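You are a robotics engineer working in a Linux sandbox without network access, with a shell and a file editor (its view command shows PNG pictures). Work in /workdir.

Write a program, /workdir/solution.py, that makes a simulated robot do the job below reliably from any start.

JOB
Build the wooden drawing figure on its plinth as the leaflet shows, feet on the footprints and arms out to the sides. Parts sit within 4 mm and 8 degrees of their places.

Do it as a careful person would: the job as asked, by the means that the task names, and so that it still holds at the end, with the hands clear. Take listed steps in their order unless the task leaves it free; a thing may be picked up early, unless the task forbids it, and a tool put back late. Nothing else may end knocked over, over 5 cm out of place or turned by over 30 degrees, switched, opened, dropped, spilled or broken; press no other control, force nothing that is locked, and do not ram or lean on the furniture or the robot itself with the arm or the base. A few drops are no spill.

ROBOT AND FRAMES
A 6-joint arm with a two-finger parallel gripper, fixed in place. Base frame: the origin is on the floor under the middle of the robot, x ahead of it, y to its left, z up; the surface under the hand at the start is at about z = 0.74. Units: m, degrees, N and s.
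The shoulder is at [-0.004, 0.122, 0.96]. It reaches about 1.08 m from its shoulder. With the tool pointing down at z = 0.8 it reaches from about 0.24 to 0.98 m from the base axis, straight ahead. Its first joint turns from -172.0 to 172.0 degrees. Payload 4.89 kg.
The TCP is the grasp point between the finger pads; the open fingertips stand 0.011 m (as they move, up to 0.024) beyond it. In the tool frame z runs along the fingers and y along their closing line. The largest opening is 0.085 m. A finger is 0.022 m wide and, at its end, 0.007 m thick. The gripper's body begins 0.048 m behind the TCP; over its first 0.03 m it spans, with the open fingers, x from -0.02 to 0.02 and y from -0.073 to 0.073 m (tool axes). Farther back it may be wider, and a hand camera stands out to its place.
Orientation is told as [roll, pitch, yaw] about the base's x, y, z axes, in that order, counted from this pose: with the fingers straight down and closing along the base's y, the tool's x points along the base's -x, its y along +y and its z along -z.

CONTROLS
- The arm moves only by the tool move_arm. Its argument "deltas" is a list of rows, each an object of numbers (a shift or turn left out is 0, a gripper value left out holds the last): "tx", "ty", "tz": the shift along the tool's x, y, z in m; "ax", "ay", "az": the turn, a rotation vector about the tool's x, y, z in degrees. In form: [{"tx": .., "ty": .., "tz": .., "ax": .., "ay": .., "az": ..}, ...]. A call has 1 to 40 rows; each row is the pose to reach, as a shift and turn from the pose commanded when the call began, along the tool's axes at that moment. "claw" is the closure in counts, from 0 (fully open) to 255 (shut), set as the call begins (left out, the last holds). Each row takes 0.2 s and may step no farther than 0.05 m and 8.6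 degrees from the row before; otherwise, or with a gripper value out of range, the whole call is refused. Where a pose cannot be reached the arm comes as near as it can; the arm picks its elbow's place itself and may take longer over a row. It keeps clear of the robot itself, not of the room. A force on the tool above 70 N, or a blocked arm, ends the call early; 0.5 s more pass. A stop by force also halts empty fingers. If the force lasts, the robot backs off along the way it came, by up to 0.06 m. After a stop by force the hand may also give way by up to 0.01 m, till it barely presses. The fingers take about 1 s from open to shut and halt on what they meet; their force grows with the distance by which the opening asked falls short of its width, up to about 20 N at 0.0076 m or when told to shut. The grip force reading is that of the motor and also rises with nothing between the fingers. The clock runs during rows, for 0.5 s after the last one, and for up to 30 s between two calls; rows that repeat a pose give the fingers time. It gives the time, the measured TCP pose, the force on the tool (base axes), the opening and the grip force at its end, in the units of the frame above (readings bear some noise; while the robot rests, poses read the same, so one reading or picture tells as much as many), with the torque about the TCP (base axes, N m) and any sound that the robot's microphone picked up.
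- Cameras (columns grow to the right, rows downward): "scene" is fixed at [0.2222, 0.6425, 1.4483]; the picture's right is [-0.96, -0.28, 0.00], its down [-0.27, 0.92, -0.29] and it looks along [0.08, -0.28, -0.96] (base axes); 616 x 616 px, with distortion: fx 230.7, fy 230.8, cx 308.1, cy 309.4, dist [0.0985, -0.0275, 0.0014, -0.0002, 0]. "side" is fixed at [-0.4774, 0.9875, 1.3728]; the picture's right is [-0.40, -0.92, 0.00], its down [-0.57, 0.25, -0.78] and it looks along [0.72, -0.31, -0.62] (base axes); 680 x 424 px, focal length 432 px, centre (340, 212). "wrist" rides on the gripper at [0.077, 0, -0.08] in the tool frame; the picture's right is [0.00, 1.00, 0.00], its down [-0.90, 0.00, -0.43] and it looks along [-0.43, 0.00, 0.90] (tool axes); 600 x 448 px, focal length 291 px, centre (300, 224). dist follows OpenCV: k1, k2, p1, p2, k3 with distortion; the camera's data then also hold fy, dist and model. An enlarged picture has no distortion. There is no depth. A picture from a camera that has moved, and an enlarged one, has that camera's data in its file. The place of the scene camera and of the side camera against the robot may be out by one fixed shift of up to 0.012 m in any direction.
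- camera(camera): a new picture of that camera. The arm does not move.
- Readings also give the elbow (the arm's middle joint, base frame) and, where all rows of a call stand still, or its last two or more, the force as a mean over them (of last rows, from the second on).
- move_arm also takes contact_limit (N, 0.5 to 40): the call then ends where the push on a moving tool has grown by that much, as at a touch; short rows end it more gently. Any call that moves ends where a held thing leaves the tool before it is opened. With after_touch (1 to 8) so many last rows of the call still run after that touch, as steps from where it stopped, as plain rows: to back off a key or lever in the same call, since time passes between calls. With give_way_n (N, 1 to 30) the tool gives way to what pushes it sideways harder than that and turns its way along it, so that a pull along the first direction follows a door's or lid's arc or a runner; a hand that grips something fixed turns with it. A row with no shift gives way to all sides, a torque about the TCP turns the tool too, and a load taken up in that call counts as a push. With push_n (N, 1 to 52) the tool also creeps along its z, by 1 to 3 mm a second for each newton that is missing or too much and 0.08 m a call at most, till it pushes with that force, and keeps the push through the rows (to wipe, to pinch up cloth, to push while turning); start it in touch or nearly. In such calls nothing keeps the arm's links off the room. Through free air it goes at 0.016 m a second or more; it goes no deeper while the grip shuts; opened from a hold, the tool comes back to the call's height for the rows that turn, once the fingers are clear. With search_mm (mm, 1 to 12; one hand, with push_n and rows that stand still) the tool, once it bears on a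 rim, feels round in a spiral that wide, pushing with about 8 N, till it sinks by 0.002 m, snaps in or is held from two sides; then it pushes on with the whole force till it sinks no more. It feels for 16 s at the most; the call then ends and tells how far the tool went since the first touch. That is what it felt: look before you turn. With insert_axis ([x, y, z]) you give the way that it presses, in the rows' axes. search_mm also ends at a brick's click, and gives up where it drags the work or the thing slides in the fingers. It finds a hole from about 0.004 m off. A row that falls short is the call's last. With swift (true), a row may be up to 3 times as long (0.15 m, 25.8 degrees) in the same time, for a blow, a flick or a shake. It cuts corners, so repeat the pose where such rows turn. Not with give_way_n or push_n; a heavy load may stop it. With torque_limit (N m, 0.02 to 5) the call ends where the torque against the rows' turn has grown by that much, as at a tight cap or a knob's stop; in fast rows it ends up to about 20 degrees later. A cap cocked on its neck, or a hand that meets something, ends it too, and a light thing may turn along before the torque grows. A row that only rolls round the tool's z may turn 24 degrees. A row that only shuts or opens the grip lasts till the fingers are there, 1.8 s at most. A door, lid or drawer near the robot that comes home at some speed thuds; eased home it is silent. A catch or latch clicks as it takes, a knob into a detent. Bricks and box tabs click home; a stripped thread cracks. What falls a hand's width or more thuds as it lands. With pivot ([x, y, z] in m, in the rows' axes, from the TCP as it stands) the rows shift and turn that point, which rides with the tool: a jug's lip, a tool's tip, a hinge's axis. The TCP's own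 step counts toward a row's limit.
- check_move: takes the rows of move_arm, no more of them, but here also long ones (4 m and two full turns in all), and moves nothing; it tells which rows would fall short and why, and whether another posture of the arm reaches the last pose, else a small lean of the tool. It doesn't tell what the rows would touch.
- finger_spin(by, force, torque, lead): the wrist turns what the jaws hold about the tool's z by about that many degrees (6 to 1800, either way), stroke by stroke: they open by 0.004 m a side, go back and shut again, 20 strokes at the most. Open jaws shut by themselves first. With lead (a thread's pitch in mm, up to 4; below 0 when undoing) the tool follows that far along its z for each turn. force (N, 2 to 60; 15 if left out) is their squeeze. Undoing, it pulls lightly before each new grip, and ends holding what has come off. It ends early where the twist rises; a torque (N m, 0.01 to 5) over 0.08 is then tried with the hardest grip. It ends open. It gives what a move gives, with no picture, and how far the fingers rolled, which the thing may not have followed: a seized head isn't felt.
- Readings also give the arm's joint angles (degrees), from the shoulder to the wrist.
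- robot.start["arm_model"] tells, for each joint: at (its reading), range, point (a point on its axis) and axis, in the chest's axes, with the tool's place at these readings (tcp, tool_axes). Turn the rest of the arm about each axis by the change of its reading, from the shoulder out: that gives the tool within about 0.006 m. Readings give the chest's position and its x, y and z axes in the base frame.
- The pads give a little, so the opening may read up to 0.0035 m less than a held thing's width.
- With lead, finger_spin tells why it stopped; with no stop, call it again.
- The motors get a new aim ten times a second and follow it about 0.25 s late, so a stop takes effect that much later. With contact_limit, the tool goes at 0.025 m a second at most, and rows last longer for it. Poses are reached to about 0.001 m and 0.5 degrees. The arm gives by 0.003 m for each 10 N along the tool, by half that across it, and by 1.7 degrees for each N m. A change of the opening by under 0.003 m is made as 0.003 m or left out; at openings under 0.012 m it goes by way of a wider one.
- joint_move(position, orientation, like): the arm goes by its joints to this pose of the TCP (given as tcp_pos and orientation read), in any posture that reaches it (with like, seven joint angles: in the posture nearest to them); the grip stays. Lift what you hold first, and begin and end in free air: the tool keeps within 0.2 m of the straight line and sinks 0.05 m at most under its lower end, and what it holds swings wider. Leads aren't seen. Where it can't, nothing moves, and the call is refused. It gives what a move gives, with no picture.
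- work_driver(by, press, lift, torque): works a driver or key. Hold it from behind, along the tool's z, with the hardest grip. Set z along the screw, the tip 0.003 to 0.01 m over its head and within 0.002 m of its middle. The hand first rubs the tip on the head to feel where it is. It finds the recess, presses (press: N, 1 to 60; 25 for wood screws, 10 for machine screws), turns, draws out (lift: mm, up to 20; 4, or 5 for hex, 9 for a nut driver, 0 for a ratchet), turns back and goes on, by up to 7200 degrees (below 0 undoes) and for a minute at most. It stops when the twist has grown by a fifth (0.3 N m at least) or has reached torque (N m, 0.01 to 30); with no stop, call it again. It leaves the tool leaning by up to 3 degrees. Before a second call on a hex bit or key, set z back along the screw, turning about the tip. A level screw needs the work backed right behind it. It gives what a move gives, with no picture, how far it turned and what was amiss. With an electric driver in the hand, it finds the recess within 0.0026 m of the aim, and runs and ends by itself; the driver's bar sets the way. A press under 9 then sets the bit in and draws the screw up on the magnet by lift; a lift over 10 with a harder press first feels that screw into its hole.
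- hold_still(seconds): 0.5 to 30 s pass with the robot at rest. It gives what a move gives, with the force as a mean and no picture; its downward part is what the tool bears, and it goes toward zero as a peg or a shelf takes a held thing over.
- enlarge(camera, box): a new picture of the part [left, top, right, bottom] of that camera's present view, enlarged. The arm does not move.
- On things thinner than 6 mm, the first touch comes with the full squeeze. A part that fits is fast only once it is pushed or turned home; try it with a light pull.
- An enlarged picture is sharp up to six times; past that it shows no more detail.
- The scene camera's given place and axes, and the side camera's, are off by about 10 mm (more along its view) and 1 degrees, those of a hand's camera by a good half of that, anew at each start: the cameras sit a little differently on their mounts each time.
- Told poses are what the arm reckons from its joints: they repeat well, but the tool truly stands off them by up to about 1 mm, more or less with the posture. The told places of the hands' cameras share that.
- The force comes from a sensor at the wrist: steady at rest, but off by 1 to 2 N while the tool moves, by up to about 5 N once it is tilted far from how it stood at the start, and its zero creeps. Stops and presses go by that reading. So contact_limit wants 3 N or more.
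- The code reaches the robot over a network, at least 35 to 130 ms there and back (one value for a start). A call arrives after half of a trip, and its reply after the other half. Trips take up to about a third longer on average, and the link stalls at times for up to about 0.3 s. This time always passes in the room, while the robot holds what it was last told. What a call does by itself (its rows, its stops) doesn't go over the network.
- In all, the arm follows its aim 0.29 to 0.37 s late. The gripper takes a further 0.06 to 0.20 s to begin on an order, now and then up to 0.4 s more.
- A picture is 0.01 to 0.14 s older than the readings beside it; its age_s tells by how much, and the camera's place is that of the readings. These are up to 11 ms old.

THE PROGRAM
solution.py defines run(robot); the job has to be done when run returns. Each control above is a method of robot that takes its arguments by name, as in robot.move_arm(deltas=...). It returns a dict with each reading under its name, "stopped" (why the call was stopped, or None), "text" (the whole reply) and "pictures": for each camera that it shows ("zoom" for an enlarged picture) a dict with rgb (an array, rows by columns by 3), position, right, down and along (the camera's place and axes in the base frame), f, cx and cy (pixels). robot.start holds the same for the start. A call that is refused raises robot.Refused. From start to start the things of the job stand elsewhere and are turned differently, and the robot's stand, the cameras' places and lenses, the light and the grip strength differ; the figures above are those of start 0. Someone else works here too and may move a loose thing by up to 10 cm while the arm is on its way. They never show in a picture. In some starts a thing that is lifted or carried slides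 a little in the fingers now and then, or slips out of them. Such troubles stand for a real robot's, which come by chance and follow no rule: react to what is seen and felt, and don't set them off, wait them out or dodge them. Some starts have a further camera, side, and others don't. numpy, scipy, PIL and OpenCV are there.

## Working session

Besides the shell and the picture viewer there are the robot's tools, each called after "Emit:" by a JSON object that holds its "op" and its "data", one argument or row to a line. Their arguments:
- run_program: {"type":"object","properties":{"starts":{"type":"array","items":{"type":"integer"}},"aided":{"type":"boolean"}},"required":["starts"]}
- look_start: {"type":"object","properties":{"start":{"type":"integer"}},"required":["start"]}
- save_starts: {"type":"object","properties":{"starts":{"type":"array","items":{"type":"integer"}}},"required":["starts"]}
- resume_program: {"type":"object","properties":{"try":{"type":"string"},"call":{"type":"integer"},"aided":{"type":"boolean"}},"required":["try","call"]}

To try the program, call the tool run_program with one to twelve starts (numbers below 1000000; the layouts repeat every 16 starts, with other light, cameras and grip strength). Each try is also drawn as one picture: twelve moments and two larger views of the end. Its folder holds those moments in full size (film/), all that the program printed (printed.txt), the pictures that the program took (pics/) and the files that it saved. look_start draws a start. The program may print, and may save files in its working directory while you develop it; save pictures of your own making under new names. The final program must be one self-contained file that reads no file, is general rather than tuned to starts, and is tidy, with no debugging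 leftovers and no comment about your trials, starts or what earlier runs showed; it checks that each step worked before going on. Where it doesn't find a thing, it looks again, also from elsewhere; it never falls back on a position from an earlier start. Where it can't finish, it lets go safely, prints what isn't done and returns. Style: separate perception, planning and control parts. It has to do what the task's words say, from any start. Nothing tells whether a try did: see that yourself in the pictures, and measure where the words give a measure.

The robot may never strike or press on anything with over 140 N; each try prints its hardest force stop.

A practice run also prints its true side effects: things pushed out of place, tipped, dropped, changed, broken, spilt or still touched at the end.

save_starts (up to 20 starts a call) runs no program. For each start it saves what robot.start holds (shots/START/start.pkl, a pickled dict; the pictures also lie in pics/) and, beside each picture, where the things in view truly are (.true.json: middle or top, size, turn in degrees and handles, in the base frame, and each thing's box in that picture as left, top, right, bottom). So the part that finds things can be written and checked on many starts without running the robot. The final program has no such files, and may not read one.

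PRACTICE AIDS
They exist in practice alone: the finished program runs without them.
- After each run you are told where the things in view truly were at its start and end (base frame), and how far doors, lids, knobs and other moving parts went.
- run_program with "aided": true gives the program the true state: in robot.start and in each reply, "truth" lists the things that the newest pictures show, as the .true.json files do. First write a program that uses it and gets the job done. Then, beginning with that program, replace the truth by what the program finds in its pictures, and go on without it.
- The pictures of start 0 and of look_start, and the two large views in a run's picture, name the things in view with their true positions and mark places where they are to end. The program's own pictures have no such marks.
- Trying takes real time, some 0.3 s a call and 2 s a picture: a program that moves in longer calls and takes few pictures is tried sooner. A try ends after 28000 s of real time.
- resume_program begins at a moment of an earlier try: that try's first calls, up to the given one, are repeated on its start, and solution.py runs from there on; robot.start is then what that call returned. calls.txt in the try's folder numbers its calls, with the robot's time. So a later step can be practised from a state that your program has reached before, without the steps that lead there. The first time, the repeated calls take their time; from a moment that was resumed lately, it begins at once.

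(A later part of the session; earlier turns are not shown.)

```bash
cd /workdir && cat src/e_kinematics.py src/f_grasps.py
```

```text
# ======================================================================================
# Planning, part 1: what the arm reaches, the room that it takes up, and its ways
# ======================================================================================

class Kinematics:
    """The arm in its elbow-up posture, with lengths from the robot's own model."""

    def __init__(self, start):
        model = start["arm_model"]
        chest = pose_of(start["chest position"], np.array(start["chest axes"]).T)
        points = apply(chest, np.array(model["point"]))
        tcp = apply(chest, np.array(model["tcp"]))
        tool_z = chest[:3, :3] @ model["tool_axes"][2]
        lateral = chest[:3, :3] @ model["axis"][1]
        self.base = points[0]
        self.offsets = (points[[1, 3, 5]] - self.base) @ lateral
        flat = points - np.outer((points - self.base) @ lateral, lateral)
        self.upper, self.fore = np.linalg.norm(flat[3] - flat[1]), np.linalg.norm(flat[4] - flat[3])
        self.hand = (tcp - points[5]) @ tool_z
        self.wrist = np.linalg.norm(tcp - self.hand * tool_z - points[5])
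        limits = np.array(model["range"])[[0, 1, 3, 4, 5, 6]] + np.outer([5, 5, 12, 8, 30, 8], (1, -1))
        limits[1, 0] = -4  # leaning farther back, the upper arm meets the robot's body
        limits[4, 0] = 30
        self.limits = np.radians(limits)

    def solve(self, tool):
        """Joint angles for a tool pose, or None if there are none."""
        z = tool[:3, 2]
        out = tool[:3, 3] - self.hand * z - self.base
        radius = np.hypot(out[0], out[1])
        if radius < self.offsets[2] + 0.05:
            return None
        pan = np.arctan2(out[1], out[0]) - np.arcsin(self.offsets[2] / radius)
        radial, lateral = heading(pan), heading(pan + np.pi / 2)
        rise = np.arctan2(z @ radial, -z[2])
        axis = np.cos(rise) * radial + np.sin(rise) * Z
        r, h = out @ radial - self.wrist * np.cos(rise), out[2] - self.wrist * np.sin(rise)
        bend = (r * r + h * h - self.upper ** 2 - self.fore ** 2) / (2 * self.upper * self.fore)
        if abs(bend) > 1:
            return None
        bend = np.arccos(bend)
        lift = np.arctan2(r, h) - np.arctan2(self.fore * np.sin(bend), self.upper + self.fore * np.cos(bend))
        return np.array([pan, lift, bend, lift + bend + rise, np.arccos(z @ lateral),
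                         np.arctan2(tool[:3, 1] @ axis, -tool[:3, 0] @ axis)])

    def reaches(self, tool):
        joints = self.solve(tool)
        return joints is not None and np.all((joints > self.limits[:, 0]) & (joints < self.limits[:, 1]))

    def forward(self, joints):
        """The tool's pose, and the links as capsules (end, end, radius)."""
        pan, lift, bend, pitch, lean, roll = joints
        radial, lateral = heading(pan), heading(pan + np.pi / 2)
        rise = pitch - lift - bend
        axis, down = np.cos(rise) * radial + np.sin(rise) * Z, np.sin(rise) * radial - np.cos(rise) * Z
        z = np.cos(lean) * lateral + np.sin(lean) * down
        other = np.cos(lean) * down - np.sin(lean) * lateral
        x, y = -np.cos(roll) * axis - np.sin(roll) * other, np.sin(roll) * axis - np.cos(roll) * other
        elbow = self.base + self.upper * (np.sin(lift) * radial + np.cos(lift) * Z)
        inner = elbow + self.fore * (np.sin(lift + bend) * radial + np.cos(lift + bend) * Z) + self.offsets[1] * lateral
        wrist = inner + (self.offsets[2] - self.offsets[1]) * lateral
        crossing = wrist + self.wrist * axis
        tool = pose_of(crossing + self.hand * z, np.c_[x, y, z])
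        return tool, [(self.base + self.offsets[0] * lateral, elbow + self.offsets[0] * lateral, 0.065),
                      (elbow + self.offsets[1] * lateral, inner, 0.055),
                      (inner - 0.025 * lateral, wrist + 0.01 * lateral, 0.048),
                      (wrist - 0.025 * axis, crossing, 0.048),
                      (crossing - 0.025 * z, tool[:3, 3] - 0.12 * z, 0.044),
                      (*apply(tool, [(0.082, -0.012, -0.09), (0.082, 0.012, -0.09)]), 0.028),
                      (*apply(tool, [(0.03, 0, -0.11), (0.075, 0, -0.105)]), 0.022)]

    def nearest_reached(self, tool):
        """The pose moved toward the robot or away from it until it is in reach, or None."""
        inward = unit((self.base - tool[:3, 3]) * (1, 1, 0))
        poses = (shifted(tool, inward * k * 0.02) for k in sorted(range(-15, 16), key=abs))
        return next((pose for pose in poses if self.reaches(pose)), None)


class Space:
    """The table and what stands on it, as points that the arm has to keep clear of."""
    ROOMY = 0.025
    TIGHT = 0.003
    LINK_MARGIN = 0.008

    def __init__(self, kinematics, table, top, fixed, things):
        self.kinematics, self.table, self.top = kinematics, table, top
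        self.points = np.concatenate([fixed] + [apply(thing.pose, thing.shape.skin(4 * MM)) for thing in things])
        self.points = self.points[np.argsort(-self.points[:, 2])]
        self.depths = -self.points[:, 2]

    def floor_under(self, thing):
        return max(self.table, thing.points[:, 2].min())

    def above(self, height):
        return self.points[:np.searchsorted(self.depths, -height)]

    def posture_clearance(self, joints, opening, load=None):
        """The least distance from the arm, the hand and its load to anything, up to a little more than ROOMY."""
        tool, links = self.kinematics.forward(joints)
        least = 1.5 * self.ROOMY
        for start, end, radius in links:
            bottom = min(start[2], end[2]) - radius - self.LINK_MARGIN
            least = min(least, bottom - self.table)
            out, along = self.above(bottom - least) - start, end - start
            if len(out):
                out -= np.clip(out @ along / (along @ along), 0, 1)[:, None] * along
                least = min(least, np.sqrt(np.einsum("ij,ij->i", out, out).min()) - radius - self.LINK_MARGIN)
        bottom = hand_bottom(tool, opening)
        least = min(least, bottom - self.table + MM, box_clearance(apply(inverse(tool), self.above(bottom - least)),
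                                                                   finger_boxes(opening)))
        if load is not None:
            pose, corners = tool @ load.pose, load.shape.points
            bottom = np.min(corners @ pose[2, :3]) + pose[2, 3]
            local = apply(inverse(pose), self.above(bottom - least))
            outside = np.maximum(corners.min(0) - local, local - corners.max(0)).max(1)
            least = min(least, bottom - self.table, outside.min(initial=1.0))
        return least

    def clearance(self, tool, opening, load=None):
        if not self.kinematics.reaches(tool):
            return -1.0
        return self.posture_clearance(self.kinematics.solve(tool), opening, load)

    def way_through(self, stops, at_ends):
        """Postures about a centimetre apart through the tool poses, and the clearance that each should have."""
        postures, wanted = [], []
        for index, (start, end) in enumerate(zip(stops, stops[1:])):
            first, last = self.kinematics.solve(start), self.kinematics.solve(end)
            count = int(np.abs(last - first) @ (54, 54, 36, 22, 22, 34)) + 2
            sideways = np.linalg.norm((end - start)[:2, 3]) + 0.1 * gap(start, end)[1]
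            room = np.clip(0.15 * sideways, 2 * self.TIGHT, self.ROOMY)
            postures += list(np.linspace(first, last, count + 1)[1:])
            wanted += [min(room, at_ends) if index in (0, len(stops) - 2) and sideways < 0.12 else room] * count
        return postures, wanted

    def drop_risk(self, postures, load):
        """A measure of how long the load is carried where a fall could take it off the table."""
        places = np.array([apply(self.kinematics.forward(joints)[0], load.middle) for joints in postures[::-12]])
        scatter = 0.35 * np.maximum(places[:, 2] - self.table, 0) + 0.01
        return len(postures) * np.mean(np.exp(-np.maximum(inset(places[:, :2], self.top), 0) / scatter) + 0.04)

    def route(self, start, goal, opening, load=None):
        """Tool poses along the lowest way that keeps clear of everything; with a load, along the safest for it."""
        if self.kinematics.solve(start) is None or not self.kinematics.reaches(goal):
            raise NoWay("a pose is out of reach")
        at_ends = min(self.posture_clearance(self.kinematics.solve(pose), opening, load) for pose in (start, goal)) - MM
        far = load and np.dot(gap(start, goal), (1, 0.1)) > 0.15
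        detours = itertools.chain(self.detours(start, goal), self.low_detours(start, goal) if far else ())
        ways = (self.way_through([start, *vias, goal], at_ends) for vias in detours
                if all(via is not None for via in vias))
        best, best_score = None, -np.inf
        for postures, wanted in sorted(ways, key=lambda way: self.drop_risk(way[0], load)) if far else ways:
            score = 1.0
            for index in sorted(range(len(postures)), key=lambda index: index * 0.618 % 1):
                least = self.posture_clearance(postures[index], opening, load)
                if least < wanted[index]:
                    score = min(score, least / max(wanted[index], MM) if least > min(self.TIGHT, at_ends) else -np.inf)
                if score <= best_score:
                    break
            else:
                best, best_score = postures, score
            if best_score >= 1:
                break
        if best is None:
            raise NoWay("there is no clear way")
        return [self.kinematics.forward(joints)[0] for joints in best[:-1]] + [goal]

    def detours(self, start, goal):
        """Stops between two tool poses: none, then ever higher ones, then such that swerve on the way up or down."""
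        def raised(pose, height, aside=0):
            rise = max(min(start[2, 3], goal[2, 3]) + height - pose[2, 3], 0)
            return self.kinematics.nearest_reached(shifted(pose, Z * rise + aside))

        yield []
        for height in (0.03, 0.06, 0.1, 0.15, 0.2, 0.26, 0.32, 0.4):
            first, last = raised(start, height), raised(goal, height)
            if first is None or last is None:
                continue
            yield [first, last]
            middle = self.kinematics.forward((self.kinematics.solve(first) + self.kinematics.solve(last)) / 2)[0]
            for pull in (0.12, 0.24):
                drawn_in = shifted(middle, unit((self.kinematics.base - middle[:3, 3]) * (1, 1, 0)) * pull)
                if self.kinematics.reaches(drawn_in):
                    yield [first, drawn_in, last]
        for aside in (0.08 * heading(angle * DEG) for angle in range(0, 360, 45)):
            yield [raised(start, 0.1, aside), raised(start, 0.38, aside), raised(goal, 0.38)]
            yield [raised(start, 0.38), raised(goal, 0.38, aside), raised(goal, 0.1, aside)]

    def low_detours(self, start, goal):
        """Stops with which the hand turns and goes much of its way low over the table, and is high only briefly."""
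        low, high = sorted((start, goal), key=lambda pose: pose[2, 3])
        along = (high - low)[:3, 3] * (1, 1, 0)
        for lift, share, aside, over in itertools.product((0.04, 0.09), (0, 0.4), (0, 0.07, -0.07), (0, 0.04)):
            place = low[:3, 3] + share * along + aside * unit(np.cross(Z, along)) + Z * lift
            top = max(high[2, 3] + over, place[2])
            stops = [shifted(low, Z * lift), pose_of(place, high[:3, :3]), pose_of((*place[:2], top), high[:3, :3]),
                     shifted(high, Z * (top - high[2, 3]))]
            yield [self.kinematics.nearest_reached(stop) for stop in stops[::1 if low is start else -1]]


def box_clearance(local, boxes):
    """The least distance from points in the tool frame to the hand's boxes."""
    local = np.c_[np.abs(local[:, :2]), local[:, 2]]
    x, y, z = local[(local[:, 0] < 0.06) & (local[:, 1] < 0.115)].T[:, :, None]
    half, inner, outer, back, front = boxes.T
    return np.max([x - half, inner - y, y - outer, back - z, z - front], 0).min(initial=1.0)


# ======================================================================================
# Planning, part 2: grasps, and moves from one pose of a part to another
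# ======================================================================================

@dataclass
class Grip:
    """Where pads can pinch a part (mm): round a point, along an axis or, without one, any way across z."""
    point: tuple
    width: float
    axis: np.ndarray = None
    depth: float = 4.0  # how far the fingertips should pass the point
    exact: bool = False  # whether it holds the part truly enough to set it on a peg


GRIPS = {
    FOOT: [Grip((0, -10, 11), 42.1, Y, 8, True), Grip((0, -20, 11), 20.9, X, 8), Grip((0, 0, 18), 14.9),
           Grip((0, -20, 6.8), 13.6, Z, 6), Grip((0, -10, 13), 42.1, Y)],
    SHIN: [Grip((0, 0, 36), 18.3, None, 7, True), Grip((0, 0, 35.1), 70.3, Z, 5), Grip((0, 0, 54.3), 16.8),
           Grip((0, 0, 10), 14.6)],
    THIGH: [Grip((0, 0, 42), 24.0, None, 9, True), Grip((0, 0, 39), 78.1, Z, 5), Grip((0, 0, 60.6), 20.8),
            Grip((0, 0, 12), 18.9)],
    PELVIS: [Grip((0, 0, 12.5), 32.6, Y, 8, True), Grip((0, 0, 12.5), 54.0, X, 8), Grip((0, 0, 36.5), 22.8),
             Grip((0, 0, 27), 53.9, Z, 5)],
    CHEST: [Grip((0, 0, 46.2), 33.2, Y, 18, True), Grip((0, 0, 24), 44.0, X), Grip((0, 0, 62.5), 14.7),
            Grip((0, 0, 38.8), 77.7, Z, 5), Grip((-37, 0, 34), 15.7, Y), Grip((37, 0, 34), 15.7, Y)],
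    HEAD: [Grip((0, 0, 22), 29.3, None, 8, True), Grip((0, 0, 20), 40.0, Z, 5)],
    UPPER_ARM: [Grip((25, 0, 8.8), 16.1, Y, 6.3, True), Grip((24.8, 0, 8.3), 69.2, X, 5.5), Grip((25, 0, 8.8), 16.1, Z, 5),
                Grip((0, 0, 8.8), 19.5, Y, 5), Grip((51, 0, 7.8), 16.8, Y, 5)],
    FOREARM: [Grip((0, 0, 56.5), 9.0, Y, 8, True), Grip((0, 0, 13), 15.8, None, 7, True),
              Grip((0, 0, 24), 15.2, None, 5), Grip((0, 0, 35.1), 70.3, Z, 4), Grip((0, 0, 57), 15.9, X, 2.5)],
}
LEANS = np.outer([0, 10, 20, 30, 38, 45, 52, 58, 64, 70], (1, -1)).ravel()[1:] * DEG
LEAN_COST = 1 / (40 * DEG)
STAND_OFF = 0.05
LIFT = 0.03
FLOOR_GAP = 2.2 * MM  # under the fingertips


@dataclass(eq=False)
class Grasp:
    tool: np.ndarray  # in the part's frame
    width: float  # 0 for a push with shut fingers
    cost: float
    cramped: bool = False  # whether it is for a part that is hemmed in

    @property
    def opening(self):
        return self.width and min(self.width + (0.006 if self.cramped else 0.013), WIDEST)

    @property
    def margin(self):
        return 1.2 * MM if self.cramped else Space.TIGHT


@dataclass
class Move:
    thing: Thing
    grasp: Grasp
    goal: np.ndarray
    cost: float
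    step: Step = None  # the step that the move does; without one it sets the part down on the table


def backed_off(tool, distance=STAND_OFF):
    return tool @ pose_of((0, 0, -distance))


def closing_lines(grip, down):
    """The grip's closing lines that lie about level, in the part's frame."""
    if grip.axis is not None:
        return [grip.axis, -grip.axis] if abs(grip.axis @ down) < 0.65 else []
    if abs(down[2]) > 0.95:
        return [heading(angle) for angle in np.arange(0, 360, 15) * DEG]
    return [unit(np.cross(Z, down)), unit(np.cross(down, Z))]


def fits_hand(shape, grasp):
    """Whether the pads meet the part at the grip, and nothing else of the hand meets it."""
    local = apply(inverse(grasp.tool), shape.skin(1.5 * MM))
    between = (np.abs(local[:, 0]) < 0.012) & (local[:, 2] < fingertips(grasp.width) + MM)
    return (np.abs(local[between, 1]).max() < grasp.width / 2 + 1.0 * MM
            and box_clearance(local, finger_boxes(grasp.width)[1:]) > 2 * MM)


def grasps_of(thing, exact):
    """For each way to come at a thing, the grasps that differ in where the pads meet it and how wide they open."""
    down = -thing.pose[2, :3]
    for rank, grip in enumerate(GRIPS[thing.shape]):
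        width = grip.width * MM
        pads = [(grip.depth, 0)] + [(min(grip.depth, depth), aside)
                                    for depth, aside in ((5, 0), (4.5, 4), (4.5, -4), (3.2, 6), (3.2, -6), (3.2, 8), (3.2, -8))]
        leans = LEANS[:7] if exact else LEANS[:13] if thing.upright else LEANS
        for y, lean in itertools.product(closing_lines(grip, down) if grip.exact or not exact else (), leans):
            z = turn(y * lean) @ unit(down - (down @ y) * y)
            frame = pose_of(np.array(grip.point) * MM, np.c_[np.cross(y, z), y, z])
            cost = abs(lean) / (20 * DEG) + 1.3 * min(rank, 2)
            yield [Grasp(frame @ pose_of((aside * MM, 0, depth * MM - fingertips(width))), width,
                         cost + 0.1 * abs(aside) + 0.5 * (depth < grip.depth) + 1.5 * cramped, cramped)
                   for cramped in (False, True) for depth, aside in pads]


def pushes_of(thing, way, floor):
    """Places for the shut fingers behind a thing, to push it along a level way."""
    side, points = np.cross(Z, way), apply(thing.pose, thing.shape.skin(4 * MM)) - thing.middle
    behind = thing.middle + way * (np.min(points[np.abs(points @ side) < 0.016] @ way) - 0.017)
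    leans = [(0, 0), *itertools.product((15, 30, 42, 54), range(0, 360, 30))]
    for (lean, bearing), roll, aside in itertools.product(leans, range(0, 360, 45), (0, 4, -4)):
        rotation = turn(heading(bearing * DEG) * lean * DEG) @ turn(Z * roll * DEG) @ TOOL_DOWN
        tool = pose_of(behind + aside * MM * side - fingertips(0) * rotation[:, 2], rotation)
        tool = shifted(tool, Z * (floor + FLOOR_GAP - hand_bottom(tool, 0)))
        yield Grasp(inverse(thing.pose) @ tool, 0.0, lean / 20 + 0.2 * abs(aside), True)


def working_cost(space, tool, grasp):
    """How awkward it is to come to this tool pose along the fingers and to leave it upward; inf if impossible."""
    poses = (tool, backed_off(tool), shifted(tool, Z * LIFT), backed_off(tool, STAND_OFF / 2))
    if not all(space.kinematics.reaches(pose) for pose in poses):
        return np.inf
    cost = angle_between(tool[:3, 2], -Z) * LEAN_COST
    for pose in poses:
        least = space.clearance(pose, grasp.opening)
        if least < grasp.margin:
            return np.inf
        cost += 0.4 * max(1 - least / 0.012, 0)
    joints = space.kinematics.solve(poses[1])
    return cost + 2 * max(1 - joints[2] / (35 * DEG), 0) + 2 * max(abs(joints[5]) / (150 * DEG) - 1, 0)


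def picks_of(space, thing, exact, bias=lambda grasp: 0.0):
    """The grasps that the arm can take the thing with, and their costs, the cheapest first."""
    picks, floor = [], space.floor_under(thing)
    for grasps in grasps_of(thing, exact):
        if not space.kinematics.reaches(thing.pose @ grasps[0].tool):
            continue
        options = [(grasp.cost + bias(grasp), grasp) for grasp in grasps
                   if hand_bottom(thing.pose @ grasp.tool, grasp.width) > floor + FLOOR_GAP]
        for cost, grasp in sorted(options, key=lambda option: option[0]):
            cost += working_cost(space, thing.pose @ grasp.tool, grasp) if cost < np.inf else 0
            if cost < np.inf and fits_hand(thing.shape, grasp):
                picks.append((cost, grasp))
                break
    return sorted(picks, key=lambda pick: pick[0])[:120]


def fall_height(table, goal, grasp):
    """How far over its goal a part has to be let go for the fingertips to stay off the table."""
    return max(table + FLOOR_GAP - hand_bottom(goal @ grasp.tool, grasp.width), 0)


def landing_cost(thing, rotation, grasp):
    """How risky it is to let a part go on the table with this rotation: only a squat one may fall a little."""
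    goal = Thing(thing.shape, stood(thing.shape, rotation, (0, 0, 0)))
    if (goal.pose @ grasp.tool)[2, 2] > -0.3:
        return np.inf
    fall = fall_height(0, goal.pose, grasp)
    return fall / (2.5 * MM) if fall <= (10 * MM if goal.middle[2] < 0.02 else 0) else np.inf


def settled(thing, table):
    """A part as it comes to rest on the table when it is left to itself: in the nearest way that it can."""
    shape, up = thing.shape, thing.pose[2, :3]
    nearest = max((pose[2, :3] for rest in shape.rests for pose in alike(shape, rest)), key=lambda other: other @ up)
    return Thing(shape, stood(shape, thing.pose[:3, :3] @ swing(nearest, up), np.array((*thing.middle[:2], table))))


def best_move(space, thing, picks, goals, extra=lambda tool: 0.0):
    """The cheapest way to take the thing to one of the goals in one grasp, or None."""
    options = [(cost + extra(tool), angle_between(tool[:3, 2], -Z) * LEAN_COST, grasp, goal)
               for cost, grasp in picks for goal in goals for tool in [goal @ grasp.tool]]
    best = Move(thing, None, None, np.inf)
    for cost, least, grasp, goal in sorted(options, key=lambda option: option[0] + option[1])[:1000]:
        if cost + least >= best.cost - 0.02:
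            break
        goal = shifted(goal, Z * fall_height(space.table, goal, grasp))
        cost += working_cost(space, goal @ grasp.tool, grasp)
        if cost < best.cost:
            best = Move(thing, grasp, goal, cost)
    return best if best.grasp else None


def share_in_sight(tool, points, screens):
    """The share of the points that the wrist camera sees past things that ride with the tool."""
    local = apply(inverse(tool), points)
    ahead = apply(inverse(CAMERA_ON_TOOL), local)
    seen = np.all(np.abs(ahead[:, :2]) < ahead[:, 2:] * (0.95, 0.7), 1)
    for screen in screens:
        eye, targets = (apply(inverse(screen.pose), some) for some in (CAMERA_ON_TOOL[:3, 3], local))
        for piece in screen.shape.pieces:
            seen &= ~piece.hides(eye, targets, MM)
    return seen.mean()


def viewpoints(space, hover, points, opening, load=None):
    """Tool poses round a hovering one from which the camera sees the points from two sides."""
    screens, chosen = [Thing(hand_shape(round(opening, 3)), np.eye(4))] + [load] * bool(load), []
    points = points[::len(points) // 60 + 1]
    for side in (1, -1):
        poses = [hover @ pose_of((x, side * y, z)) for z in (0, -0.02, -0.045, -0.075) for x, y in
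                 ((-0.045, 0.04), (-0.02, 0.045), (0, 0.045), (-0.06, 0.015), (-0.07, 0.05), (0, 0.065), (0, 0.025),
                  (0.02, 0.03), (0, 0))]
        poses.sort(key=lambda pose: -min(share_in_sight(pose, points, screens), 0.8))
        chosen += itertools.islice((pose for pose in poses if space.clearance(pose, opening, load) > 0.01
                                    and all(gap(pose, other)[0] > 0.03 for other in chosen)), 1)
    return chosen if len(chosen) > 1 else chosen + [hover]


def looking_at(point, distance, bearing, lean=0.0):
    """The tool pose whose camera looks at a point, along a bearing, with the fingers leaning that way."""
    rotation = turn(Z * bearing) @ turn(Y * -lean) @ TOOL_DOWN
    camera = pose_of(rotation=rotation) @ CAMERA_ON_TOOL
    return pose_of(np.asarray(point) - distance * camera[:3, 2] - camera[:3, 3], rotation)


def outward_bearing(kinematics, point):
    """The bearing of the camera's view of a point when the wrist is not rolled."""
    return np.arctan2(*(point - kinematics.base)[1::-1]) - 12 * DEG


def calibration_poses(kinematics, point):
    """Near views of a low point with the wrist rolled and leaning in different ways, the fingers above all parts."""
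    outward = outward_bearing(kinematics, point)
    return [looking_at(point, distance, outward + turned * DEG, lean * DEG)
            for distance, turned, lean in ((0.24, 130, 0), (0.24, 40, 0), (0.35, 0, 25), (0.24, -40, 0), (0.24, -130, 0))]


def ring_round(kinematics, point, height, count):
    """Tool poses at a height over the point that look at it from all sides."""
    poses = []
    for turned, lean in zip(np.linspace(-150, 150, count) * DEG, itertools.cycle((3 * DEG, 13 * DEG))):
        pose = looking_at(point, (height + 0.08) / np.cos(25 * DEG + lean), outward_bearing(kinematics, point) + turned, lean)
        poses.append(kinematics.nearest_reached(pose_of((*pose[:2, 3], point[2] + height), pose[:3, :3])))
    return [pose for pose in poses if pose is not None]
```

```bash
cd /workdir && cat src/f_plan.py src/g_arm.py
```

```text
# ======================================================================================
# Planning, part 3: what is known of the table, and which move comes next
# ======================================================================================

class World:
    def __init__(self, kinematics):
        self.kinematics = kinematics
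        self.table = 0.74  # as the task tells it, until it is measured
        self.steps, self.loose, self.leaflet = leaflet_steps(), [], []
        self.fixed, self.spots = np.zeros((2, 0, 3))
        self.top = None  # the corners of the table's top, as far as it has been seen

    @property
    def plinth(self):
        return self.steps[0].thing.pose

    @property
    def figure(self):
        return [step.thing for step in self.steps if step.thing]

    @property
    def open_steps(self):
        return [step for step in self.steps if not step.thing]

    @property
    def missing(self):
        """The shapes of the parts that are still needed and whose places aren't known."""
        wanted = Counter(step.shape for step in self.open_steps) - Counter(thing.shape for thing in self.loose)
        return list(wanted.elements())

    def things(self, *but):
        return [thing for thing in self.figure + self.loose if thing not in but]

    def space(self, *but):
        return Space(self.kinematics, self.table, self.top, self.fixed, self.things(*but))

    def wary_space(self, *but, turn_of=None):
        """The space for work on the table, with a wide berth round the figure; with turn_of, as it will be at that step."""
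        earlier = self.steps[:self.steps.index(turn_of)] if turn_of else []
        figure = self.figure + [Thing(step.shape, step.drawn(self.plinth)) for step in earlier if not step.thing]
        loose = [thing for thing in self.loose if all(step.shape is not thing.shape for step in earlier)]
        skin = np.concatenate([apply(thing.pose, thing.shape.skin(8 * MM)) for thing in figure if thing not in but])
        berth = [skin[skin[:, 2] > self.table + 0.09] + 0.014 * way for way in (X, -X, Y, -Y, Z)]
        return Space(self.kinematics, self.table, self.top, np.concatenate([self.fixed, *berth]),
                     [thing for thing in figure + loose if thing not in but])

    def take_out(self, step):
        """Counts the step, and all that rests on it, as not done."""
        for other in [step, *self.borne_by(step)]:
            other.thing = None

    def borne_by(self, step):
        """The parts in place that rest on this step's part, directly or not, in the order of the leaflet."""
        borne = []
        for other in self.steps:
            if other.thing and any(parent is step or parent in borne for parent in other.parents):
                borne.append(other)
        return borne

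    def linked(self, step):
        """The parts in place that lean together with this step's part."""
        chest = next(other for other in self.steps if other.shape is CHEST)
        upper = [chest, *self.borne_by(chest)]
        return upper if step in upper else [step]


class Planner:
    def __init__(self, world):
        self.world = world
        self.within_reach = {}  # parts that the growing figure won't wall in, with the poses that this holds for
        self.failed = []  # tool poses at which a grasp went wrong
        self.daring = False  # whether grasps may do without the wide berth round the figure

    def next_move(self, step):
        """The move that does the step, or else one that prepares it, or None."""
        things = [thing for thing in self.world.loose if thing.shape is step.shape]
        plans = (self.fitting, self.staging, self.clearing, self.pushing)
        for self.daring, plan in itertools.product((False, True), plans):
            moves = [move for move in (plan(thing, step) for thing in things) if move]
            if moves:
                return min(moves, key=lambda move: move.cost)
        return None

    def early_move(self, step):
        """A move that brings out a part before the figure walls it in, or None."""
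        self.daring = False
        for thing in self.world.loose:
            if thing.shape is not step.shape and gap(self.within_reach.get(thing, np.eye(4)), thing.pose)[0] > 0.005:
                if not self.stays_in_reach(thing) and (move := self.staging(thing)):
                    return move
                self.within_reach[thing] = thing.pose
        return None

    def stays_in_reach(self, thing):
        last_turn = [step for step in self.world.steps if step.shape is thing.shape][-1]
        picks = picks_of(self.world.wary_space(thing, turn_of=last_turn), thing, thing.upright)
        return bool(picks) and picks[0][0] < (2.5 if thing.upright else 4.0)

    def again(self, move, like):
        """The move planned anew for its part's present pose, with the tool as near as may be to the given pose."""
        move = (self.fitting if move.step else self.staging)(move.thing, move.step, like)
        if move is None:
            raise Trouble("the part can't be taken as planned")
        return move

    def space_round(self, thing, *but):
        on_figure = thing.middle[2] > self.world.table + 0.09
        return self.world.space(*but) if on_figure or self.daring else self.world.wary_space(*but)

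    def failure_cost(self, tool):
        gaps = (gap(tool, other) for other in self.failed)
        return 1.5 * sum(distance < 0.015 and angle < 20 * DEG for distance, angle in gaps)

    def picks(self, thing, exact, like=None, extra=lambda grasp: 0.0):
        def bias(grasp):
            tool = thing.pose @ grasp.tool
            return extra(grasp) + self.failure_cost(tool) + (0 if like is None else gap(like, tool)[1])

        return picks_of(self.space_round(thing, thing), thing, exact, bias)

    def fitting(self, thing, step, like=None):
        """The best way to take an upright part straight to its seat, with the camera on the seat's side of the figure."""
        if not thing.upright:
            return None
        plinth = self.world.plinth
        side = np.clip(apply(inverse(plinth), step.drawn(plinth)[:3, 3])[0] / 0.01, -1, 1)

        def blindness(tool):
            facing = tool[:3, 0] @ plinth[:3, 0]
            return 0.4 * (1 - (facing * side if abs(side) > 0.5 else abs(facing)))

        move = best_move(self.world.space(thing), thing, self.picks(thing, True, like),
                         alike(thing.shape, step.seat(plinth)), blindness)
        return move and replace(move, step=step)

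    def staging(self, thing, _=None, like=None, grasp=None):
        """The best way to set a part down in the open, as upright as can be and so that it can be taken on from there."""
        first = None
        for rotation in ways_up(thing):
            for move in itertools.islice(self.placings(thing, rotation, like, grasp), 8):
                first = first or move
                if self.leads_on(move):
                    return move
            if first and first.goal[2, 2] > 0.9:
                break
        return first

    def placings(self, thing, rotation, like=None, grasp=None):
        """Moves that set a part down with this rotation at various spots and yaws; with a grasp, it is held so."""
        cost = functools.partial(landing_cost, thing, rotation)
        picks = [(0.0, grasp)] if grasp else self.picks(thing, False, like, cost)
        if not picks or picks[0][0] == np.inf:
            return
        space, spots = self.world.wary_space(thing), list(enumerate(self.open_spots(thing)))
        for some in (spots[:2], spots[2:4], spots[4:]):
            moves = []
            for (rank, spot), yaws in itertools.product(some, np.arange(0, 360, 18).reshape(4, 5) * DEG):
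                goals = [stood(thing.shape, turn(Z * yaw) @ rotation, spot) for yaw in yaws]
                move = best_move(space, thing, picks, goals)
                moves += [replace(move, cost=move.cost + 0.3 * rank)] if move else []
            yield from sorted(moves, key=lambda move: move.cost)

    def leads_on(self, move):
        """Whether there is a way for a move onto the table, and a next move from there."""
        shape, grasp = move.thing.shape, move.grasp
        try:
            self.world.space(move.thing).route(*(shifted(pose @ grasp.tool, Z * LIFT) for pose in (move.thing.pose, move.goal)),
                                               grasp.width, Thing(shape, inverse(grasp.tool)))
        except NoWay:
            return False
        moved, world = settled(Thing(shape, move.goal), self.world.table), copy.copy(self.world)
        world.loose = [thing for thing in world.loose if thing is not move.thing] + [moved]
        then, step = Planner(world), next(iter(world.open_steps), world.steps[0])
        if not moved.upright:
            return any(next(then.placings(moved, rotation), None) for rotation in ways_up(moved) if rotation[2, 2] > 0.9)
        return then.fitting(moved, step) is not None if step.shape is shape else then.stays_in_reach(moved)

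    def clearing(self, thing, _=None):
        """A move that takes a neighbour out of the way of a part that can't be grasped."""
        near = [other for other in self.world.loose if other is not thing and gap(other.pose, thing.pose)[0] < 0.16]
        for other in sorted(near, key=lambda other: gap(other.pose, thing.pose)[0]):
            if picks_of(self.space_round(thing, thing, other), thing, False) and (move := self.staging(other)):
                return move
        return None

    def pushing(self, thing, _=None):
        """A push that brings a part that can't be grasped to a place where it can."""
        space, cleared = self.space_round(thing), self.space_round(thing, thing)
        moves = [Move(thing, grasp, goal, cost + grasp.cost + self.failure_cost(thing.pose @ grasp.tool))
                 for cost, goal in self.push_goals(thing, cleared)
                 for grasp in pushes_of(thing, unit((goal - thing.pose)[:3, 3]), space.floor_under(thing))]
        for move in sorted(moves, key=lambda move: move.cost):
            start, end = thing.pose @ move.grasp.tool, move.goal @ move.grasp.tool
            if (working_cost(space, start, move.grasp) < np.inf and working_cost(cleared, end, move.grasp) < np.inf
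                    and all(cleared.clearance(pose, 0) > move.grasp.margin for pose in np.linspace(start, end, 20))):
                return move
        return None

    def push_goals(self, thing, space):
        """Poses that a part can be pushed to in a straight line and taken from, with their costs."""
        low = cKDTree(space.points[space.points[:, 2] < space.table + 0.04, :2])
        for angle, length in itertools.product(np.arange(0, 360, 20) * DEG, (0.06, 0.1)):
            moved = Thing(thing.shape, shifted(thing.pose, heading(angle) * length))
            track = low.query(np.linspace(thing.middle, moved.middle, 12)[:, :2])[0]
            if track.min() > min(track[0], 0.02) - 2 * MM and low.query(moved.points[:, :2])[0].min() > 0.008:
                astray = np.linalg.norm((self.world.spots - moved.middle)[:, :2], axis=1).min()
                for cost, _ in picks_of(space, settled(moved, space.table), False)[:1]:
                    yield 0.3 * cost + astray / 0.05, moved.pose

    def open_spots(self, thing):
        """A few places with room round them, far from the table's edge and within easy reach, the best first."""
        world = self.world
        taken = np.concatenate([world.fixed, *(other.points for other in world.things(thing))])
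        room = cKDTree(taken[:, :2]).query(world.spots[:, :2])[0]
        radius, from_figure, way = (np.linalg.norm(world.spots[:, :2] - point[:2], axis=1)
                                    for point in (world.kinematics.base, world.plinth[:3, 3], thing.middle))
        merit = (np.minimum(room, 0.1) + 0.5 * np.minimum(inset(world.spots[:, :2], world.top), 0.25)
                 - 0.1 * from_figure - 0.05 * way - 0.5 * np.maximum(np.abs(radius - 0.65) - 0.15, 0))
        merit[(room < 0.055) | (from_figure < 0.17) | (way < 0.04)] = -np.inf
        chosen = []
        for index in np.argsort(-merit)[:np.isfinite(merit).sum()]:
            if len(chosen) < 7 and all(np.linalg.norm(world.spots[index] - spot) > 0.07 for spot in chosen):
                chosen.append(world.spots[index])
        return chosen


def ways_up(thing):
    """The rotations to set a part down in, the most wanted first. A squat part rights itself from a lean."""
    down = -thing.pose[2, :3]
    if thing.shape.squat and not thing.upright:
        yield turn(unit(np.cross(down, -Z)) * 20 * DEG)
    yield np.eye(3)
    if down[2] > 0.5:
        yield from (rest[:3, :3] for rest in thing.shape.rests if abs(rest[2, 2]) < 0.3)
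    if not thing.upright:
        yield thing.pose[:3, :3]


# ======================================================================================
# Control, part 1: the arm, the fingers and the wrist camera
# ======================================================================================

class Arm:
    def __init__(self, robot):
        self.robot, self.reading = robot, robot.start
        self.lens = robot.start["pictures"]["wrist"]
        self.mount, self.white = np.eye(4), (0.0, 0.0, 0.0)
        self.aim = self.pose
        self.load = None  # the held thing, in the tool frame
        self.grasp = None

    @property
    def pose(self):
        rotation = Rotation.from_euler("xyz", self.reading["orientation"], degrees=True).as_matrix()
        return pose_of(self.reading["tcp_pos"], rotation @ TOOL_DOWN)

    @property
    def opening(self):
        return max(self.reading["opening"], 0.0)

    @property
    def held(self):
        return self.load and Thing(self.load.shape, self.pose @ self.load.pose)

    @property
    def force(self):
        return np.array(self.reading.get("mean force", self.reading["contact_force"]))

    def send(self, poses, rest, **options):
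        """One call through the poses; tells whether it ran to its end."""
        back, rows = inverse(self.aim), []
        for pose in poses:
            step = back @ pose
            values = np.r_[step[:3, 3], turn_vector(step[:3, :3]) / DEG]
            rows.append(dict(zip(("tx", "ty", "tz", "ax", "ay", "az"), map(float, values))))
        try:
            self.reading = self.robot.move_arm(deltas=rows + rows[-1:] * rest, **options)
        except self.robot.Refused as refusal:
            self.aim = self.pose
            raise Trouble(f"a move was refused: {refusal}")
        self.reckon(poses[-1])
        if self.load and (self.opening < 0.003 or "left the tool" in (self.reading["stopped"] or "")):
            name, self.load = self.load.shape.name, None
            raise Trouble(f"the {name} slipped out of the fingers")
        return not self.reading["stopped"] and gap(self.pose, poses[-1])[0] < 0.012

    def reckon(self, asked):
        """Keeps track of the commanded pose. The arm follows it in coarse steps, so readings correct it only slowly."""
        distance, angle = gap(asked, self.pose)
        if self.reading["stopped"] or distance > 0.012:
            self.aim = self.pose
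        elif np.linalg.norm(self.force) > 3:
            self.aim = asked
        else:
            error = inverse(asked) @ self.pose
            self.aim = asked @ pose_of(error[:3, 3] * max(0.15, 1 - 1.0 * MM / (distance + 1e-9)),
                                       turn(turn_vector(error[:3, :3]) * max(0.08, 1 - 0.5 * DEG / (angle + 1e-9))))

    def follow(self, way, rest=2, **options):
        """Runs along a finely drawn way, more slowly with a part in the fingers."""
        poses, last, stride = [], self.aim, 0.024 if self.load else 0.042
        for pose, following in zip(way, way[1:]):
            distance, angle = gap(last, following)
            if distance > min(0.02 + 0.01 * len(poses), stride) or angle > 7.6 * DEG:
                poses.append(pose)
                last = pose
        poses.append(way[-1])
        while poses:
            some = list(itertools.takewhile(lambda pose: gap(self.aim, pose)[1] < 165 * DEG, poses[:36]))
            poses = poses[len(some):]
            if not self.send(some, 0 if poses else rest, **options):
                if self.reading["stopped"]:
                    raise Trouble(f"the arm was stopped on its way ({self.reading['stopped']})")
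                raise NoWay("the arm fell short")

    def slide(self, goal, stride=0.02, rest=2, **options):
        """A straight move; tells whether it ran to its end."""
        start = self.aim
        distance, angle = gap(start, goal)
        count = int(np.clip(max(distance / stride, angle / (5 * DEG)), 0, 35)) + 1
        spin = turn_vector(goal[:3, :3] @ start[:3, :3].T)
        return self.send([pose_of(start[:3, 3] + share * (goal - start)[:3, 3], turn(share * spin) @ start[:3, :3])
                          for share in np.arange(1, count + 1) / count], rest, **options)

    @staticmethod
    def claw_for(opening):
        return int(np.clip(round((0.0853 - opening) / 0.000334), 0, 255))

    def set_fingers(self, opening):
        self.send([self.aim], 2, claw=self.claw_for(opening))

    def grip(self, thing, grasp):
        """Shuts the fingers on a thing; tells whether they stopped at its width."""
        load = Thing(thing.shape, inverse(self.pose) @ thing.pose)
        self.set_fingers(0)
        if abs(self.opening - grasp.width + 0.0005) < 0.003:
            self.load, self.grasp = load, grasp
        return self.load is not None

    def release(self):
        self.load = None
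        self.set_fingers(self.grasp.opening)

    def look(self, points=None, margin=1.15):
        """A picture from the wrist, enlarged round the points if there are any."""
        tool = self.pose
        whole = View(self.lens, tool, self.mount)
        pixels = np.array([(0, 0), whole.size]) if points is None else np.clip(whole.project(points) + 0.5, 0, whole.size)
        low, high = pixels.min(0), pixels.max(0)
        half = np.clip(np.max((high - low + 12) / whole.size) * margin, 0.17, 0.999) * whole.size / 2
        middle = np.clip((low + high) / 2, half + 0.01, whole.size - half - 0.01)
        box = [float(value) for value in np.r_[middle - half, middle + half]]
        screens = [Thing(hand_shape(round(self.opening, 3)), tool)] + [self.held] * bool(self.load)
        view = View(self.robot.enlarge(camera="wrist", box=box)["pictures"]["zoom"], tool, self.mount, screens)
        view.white = self.white
        return view
```

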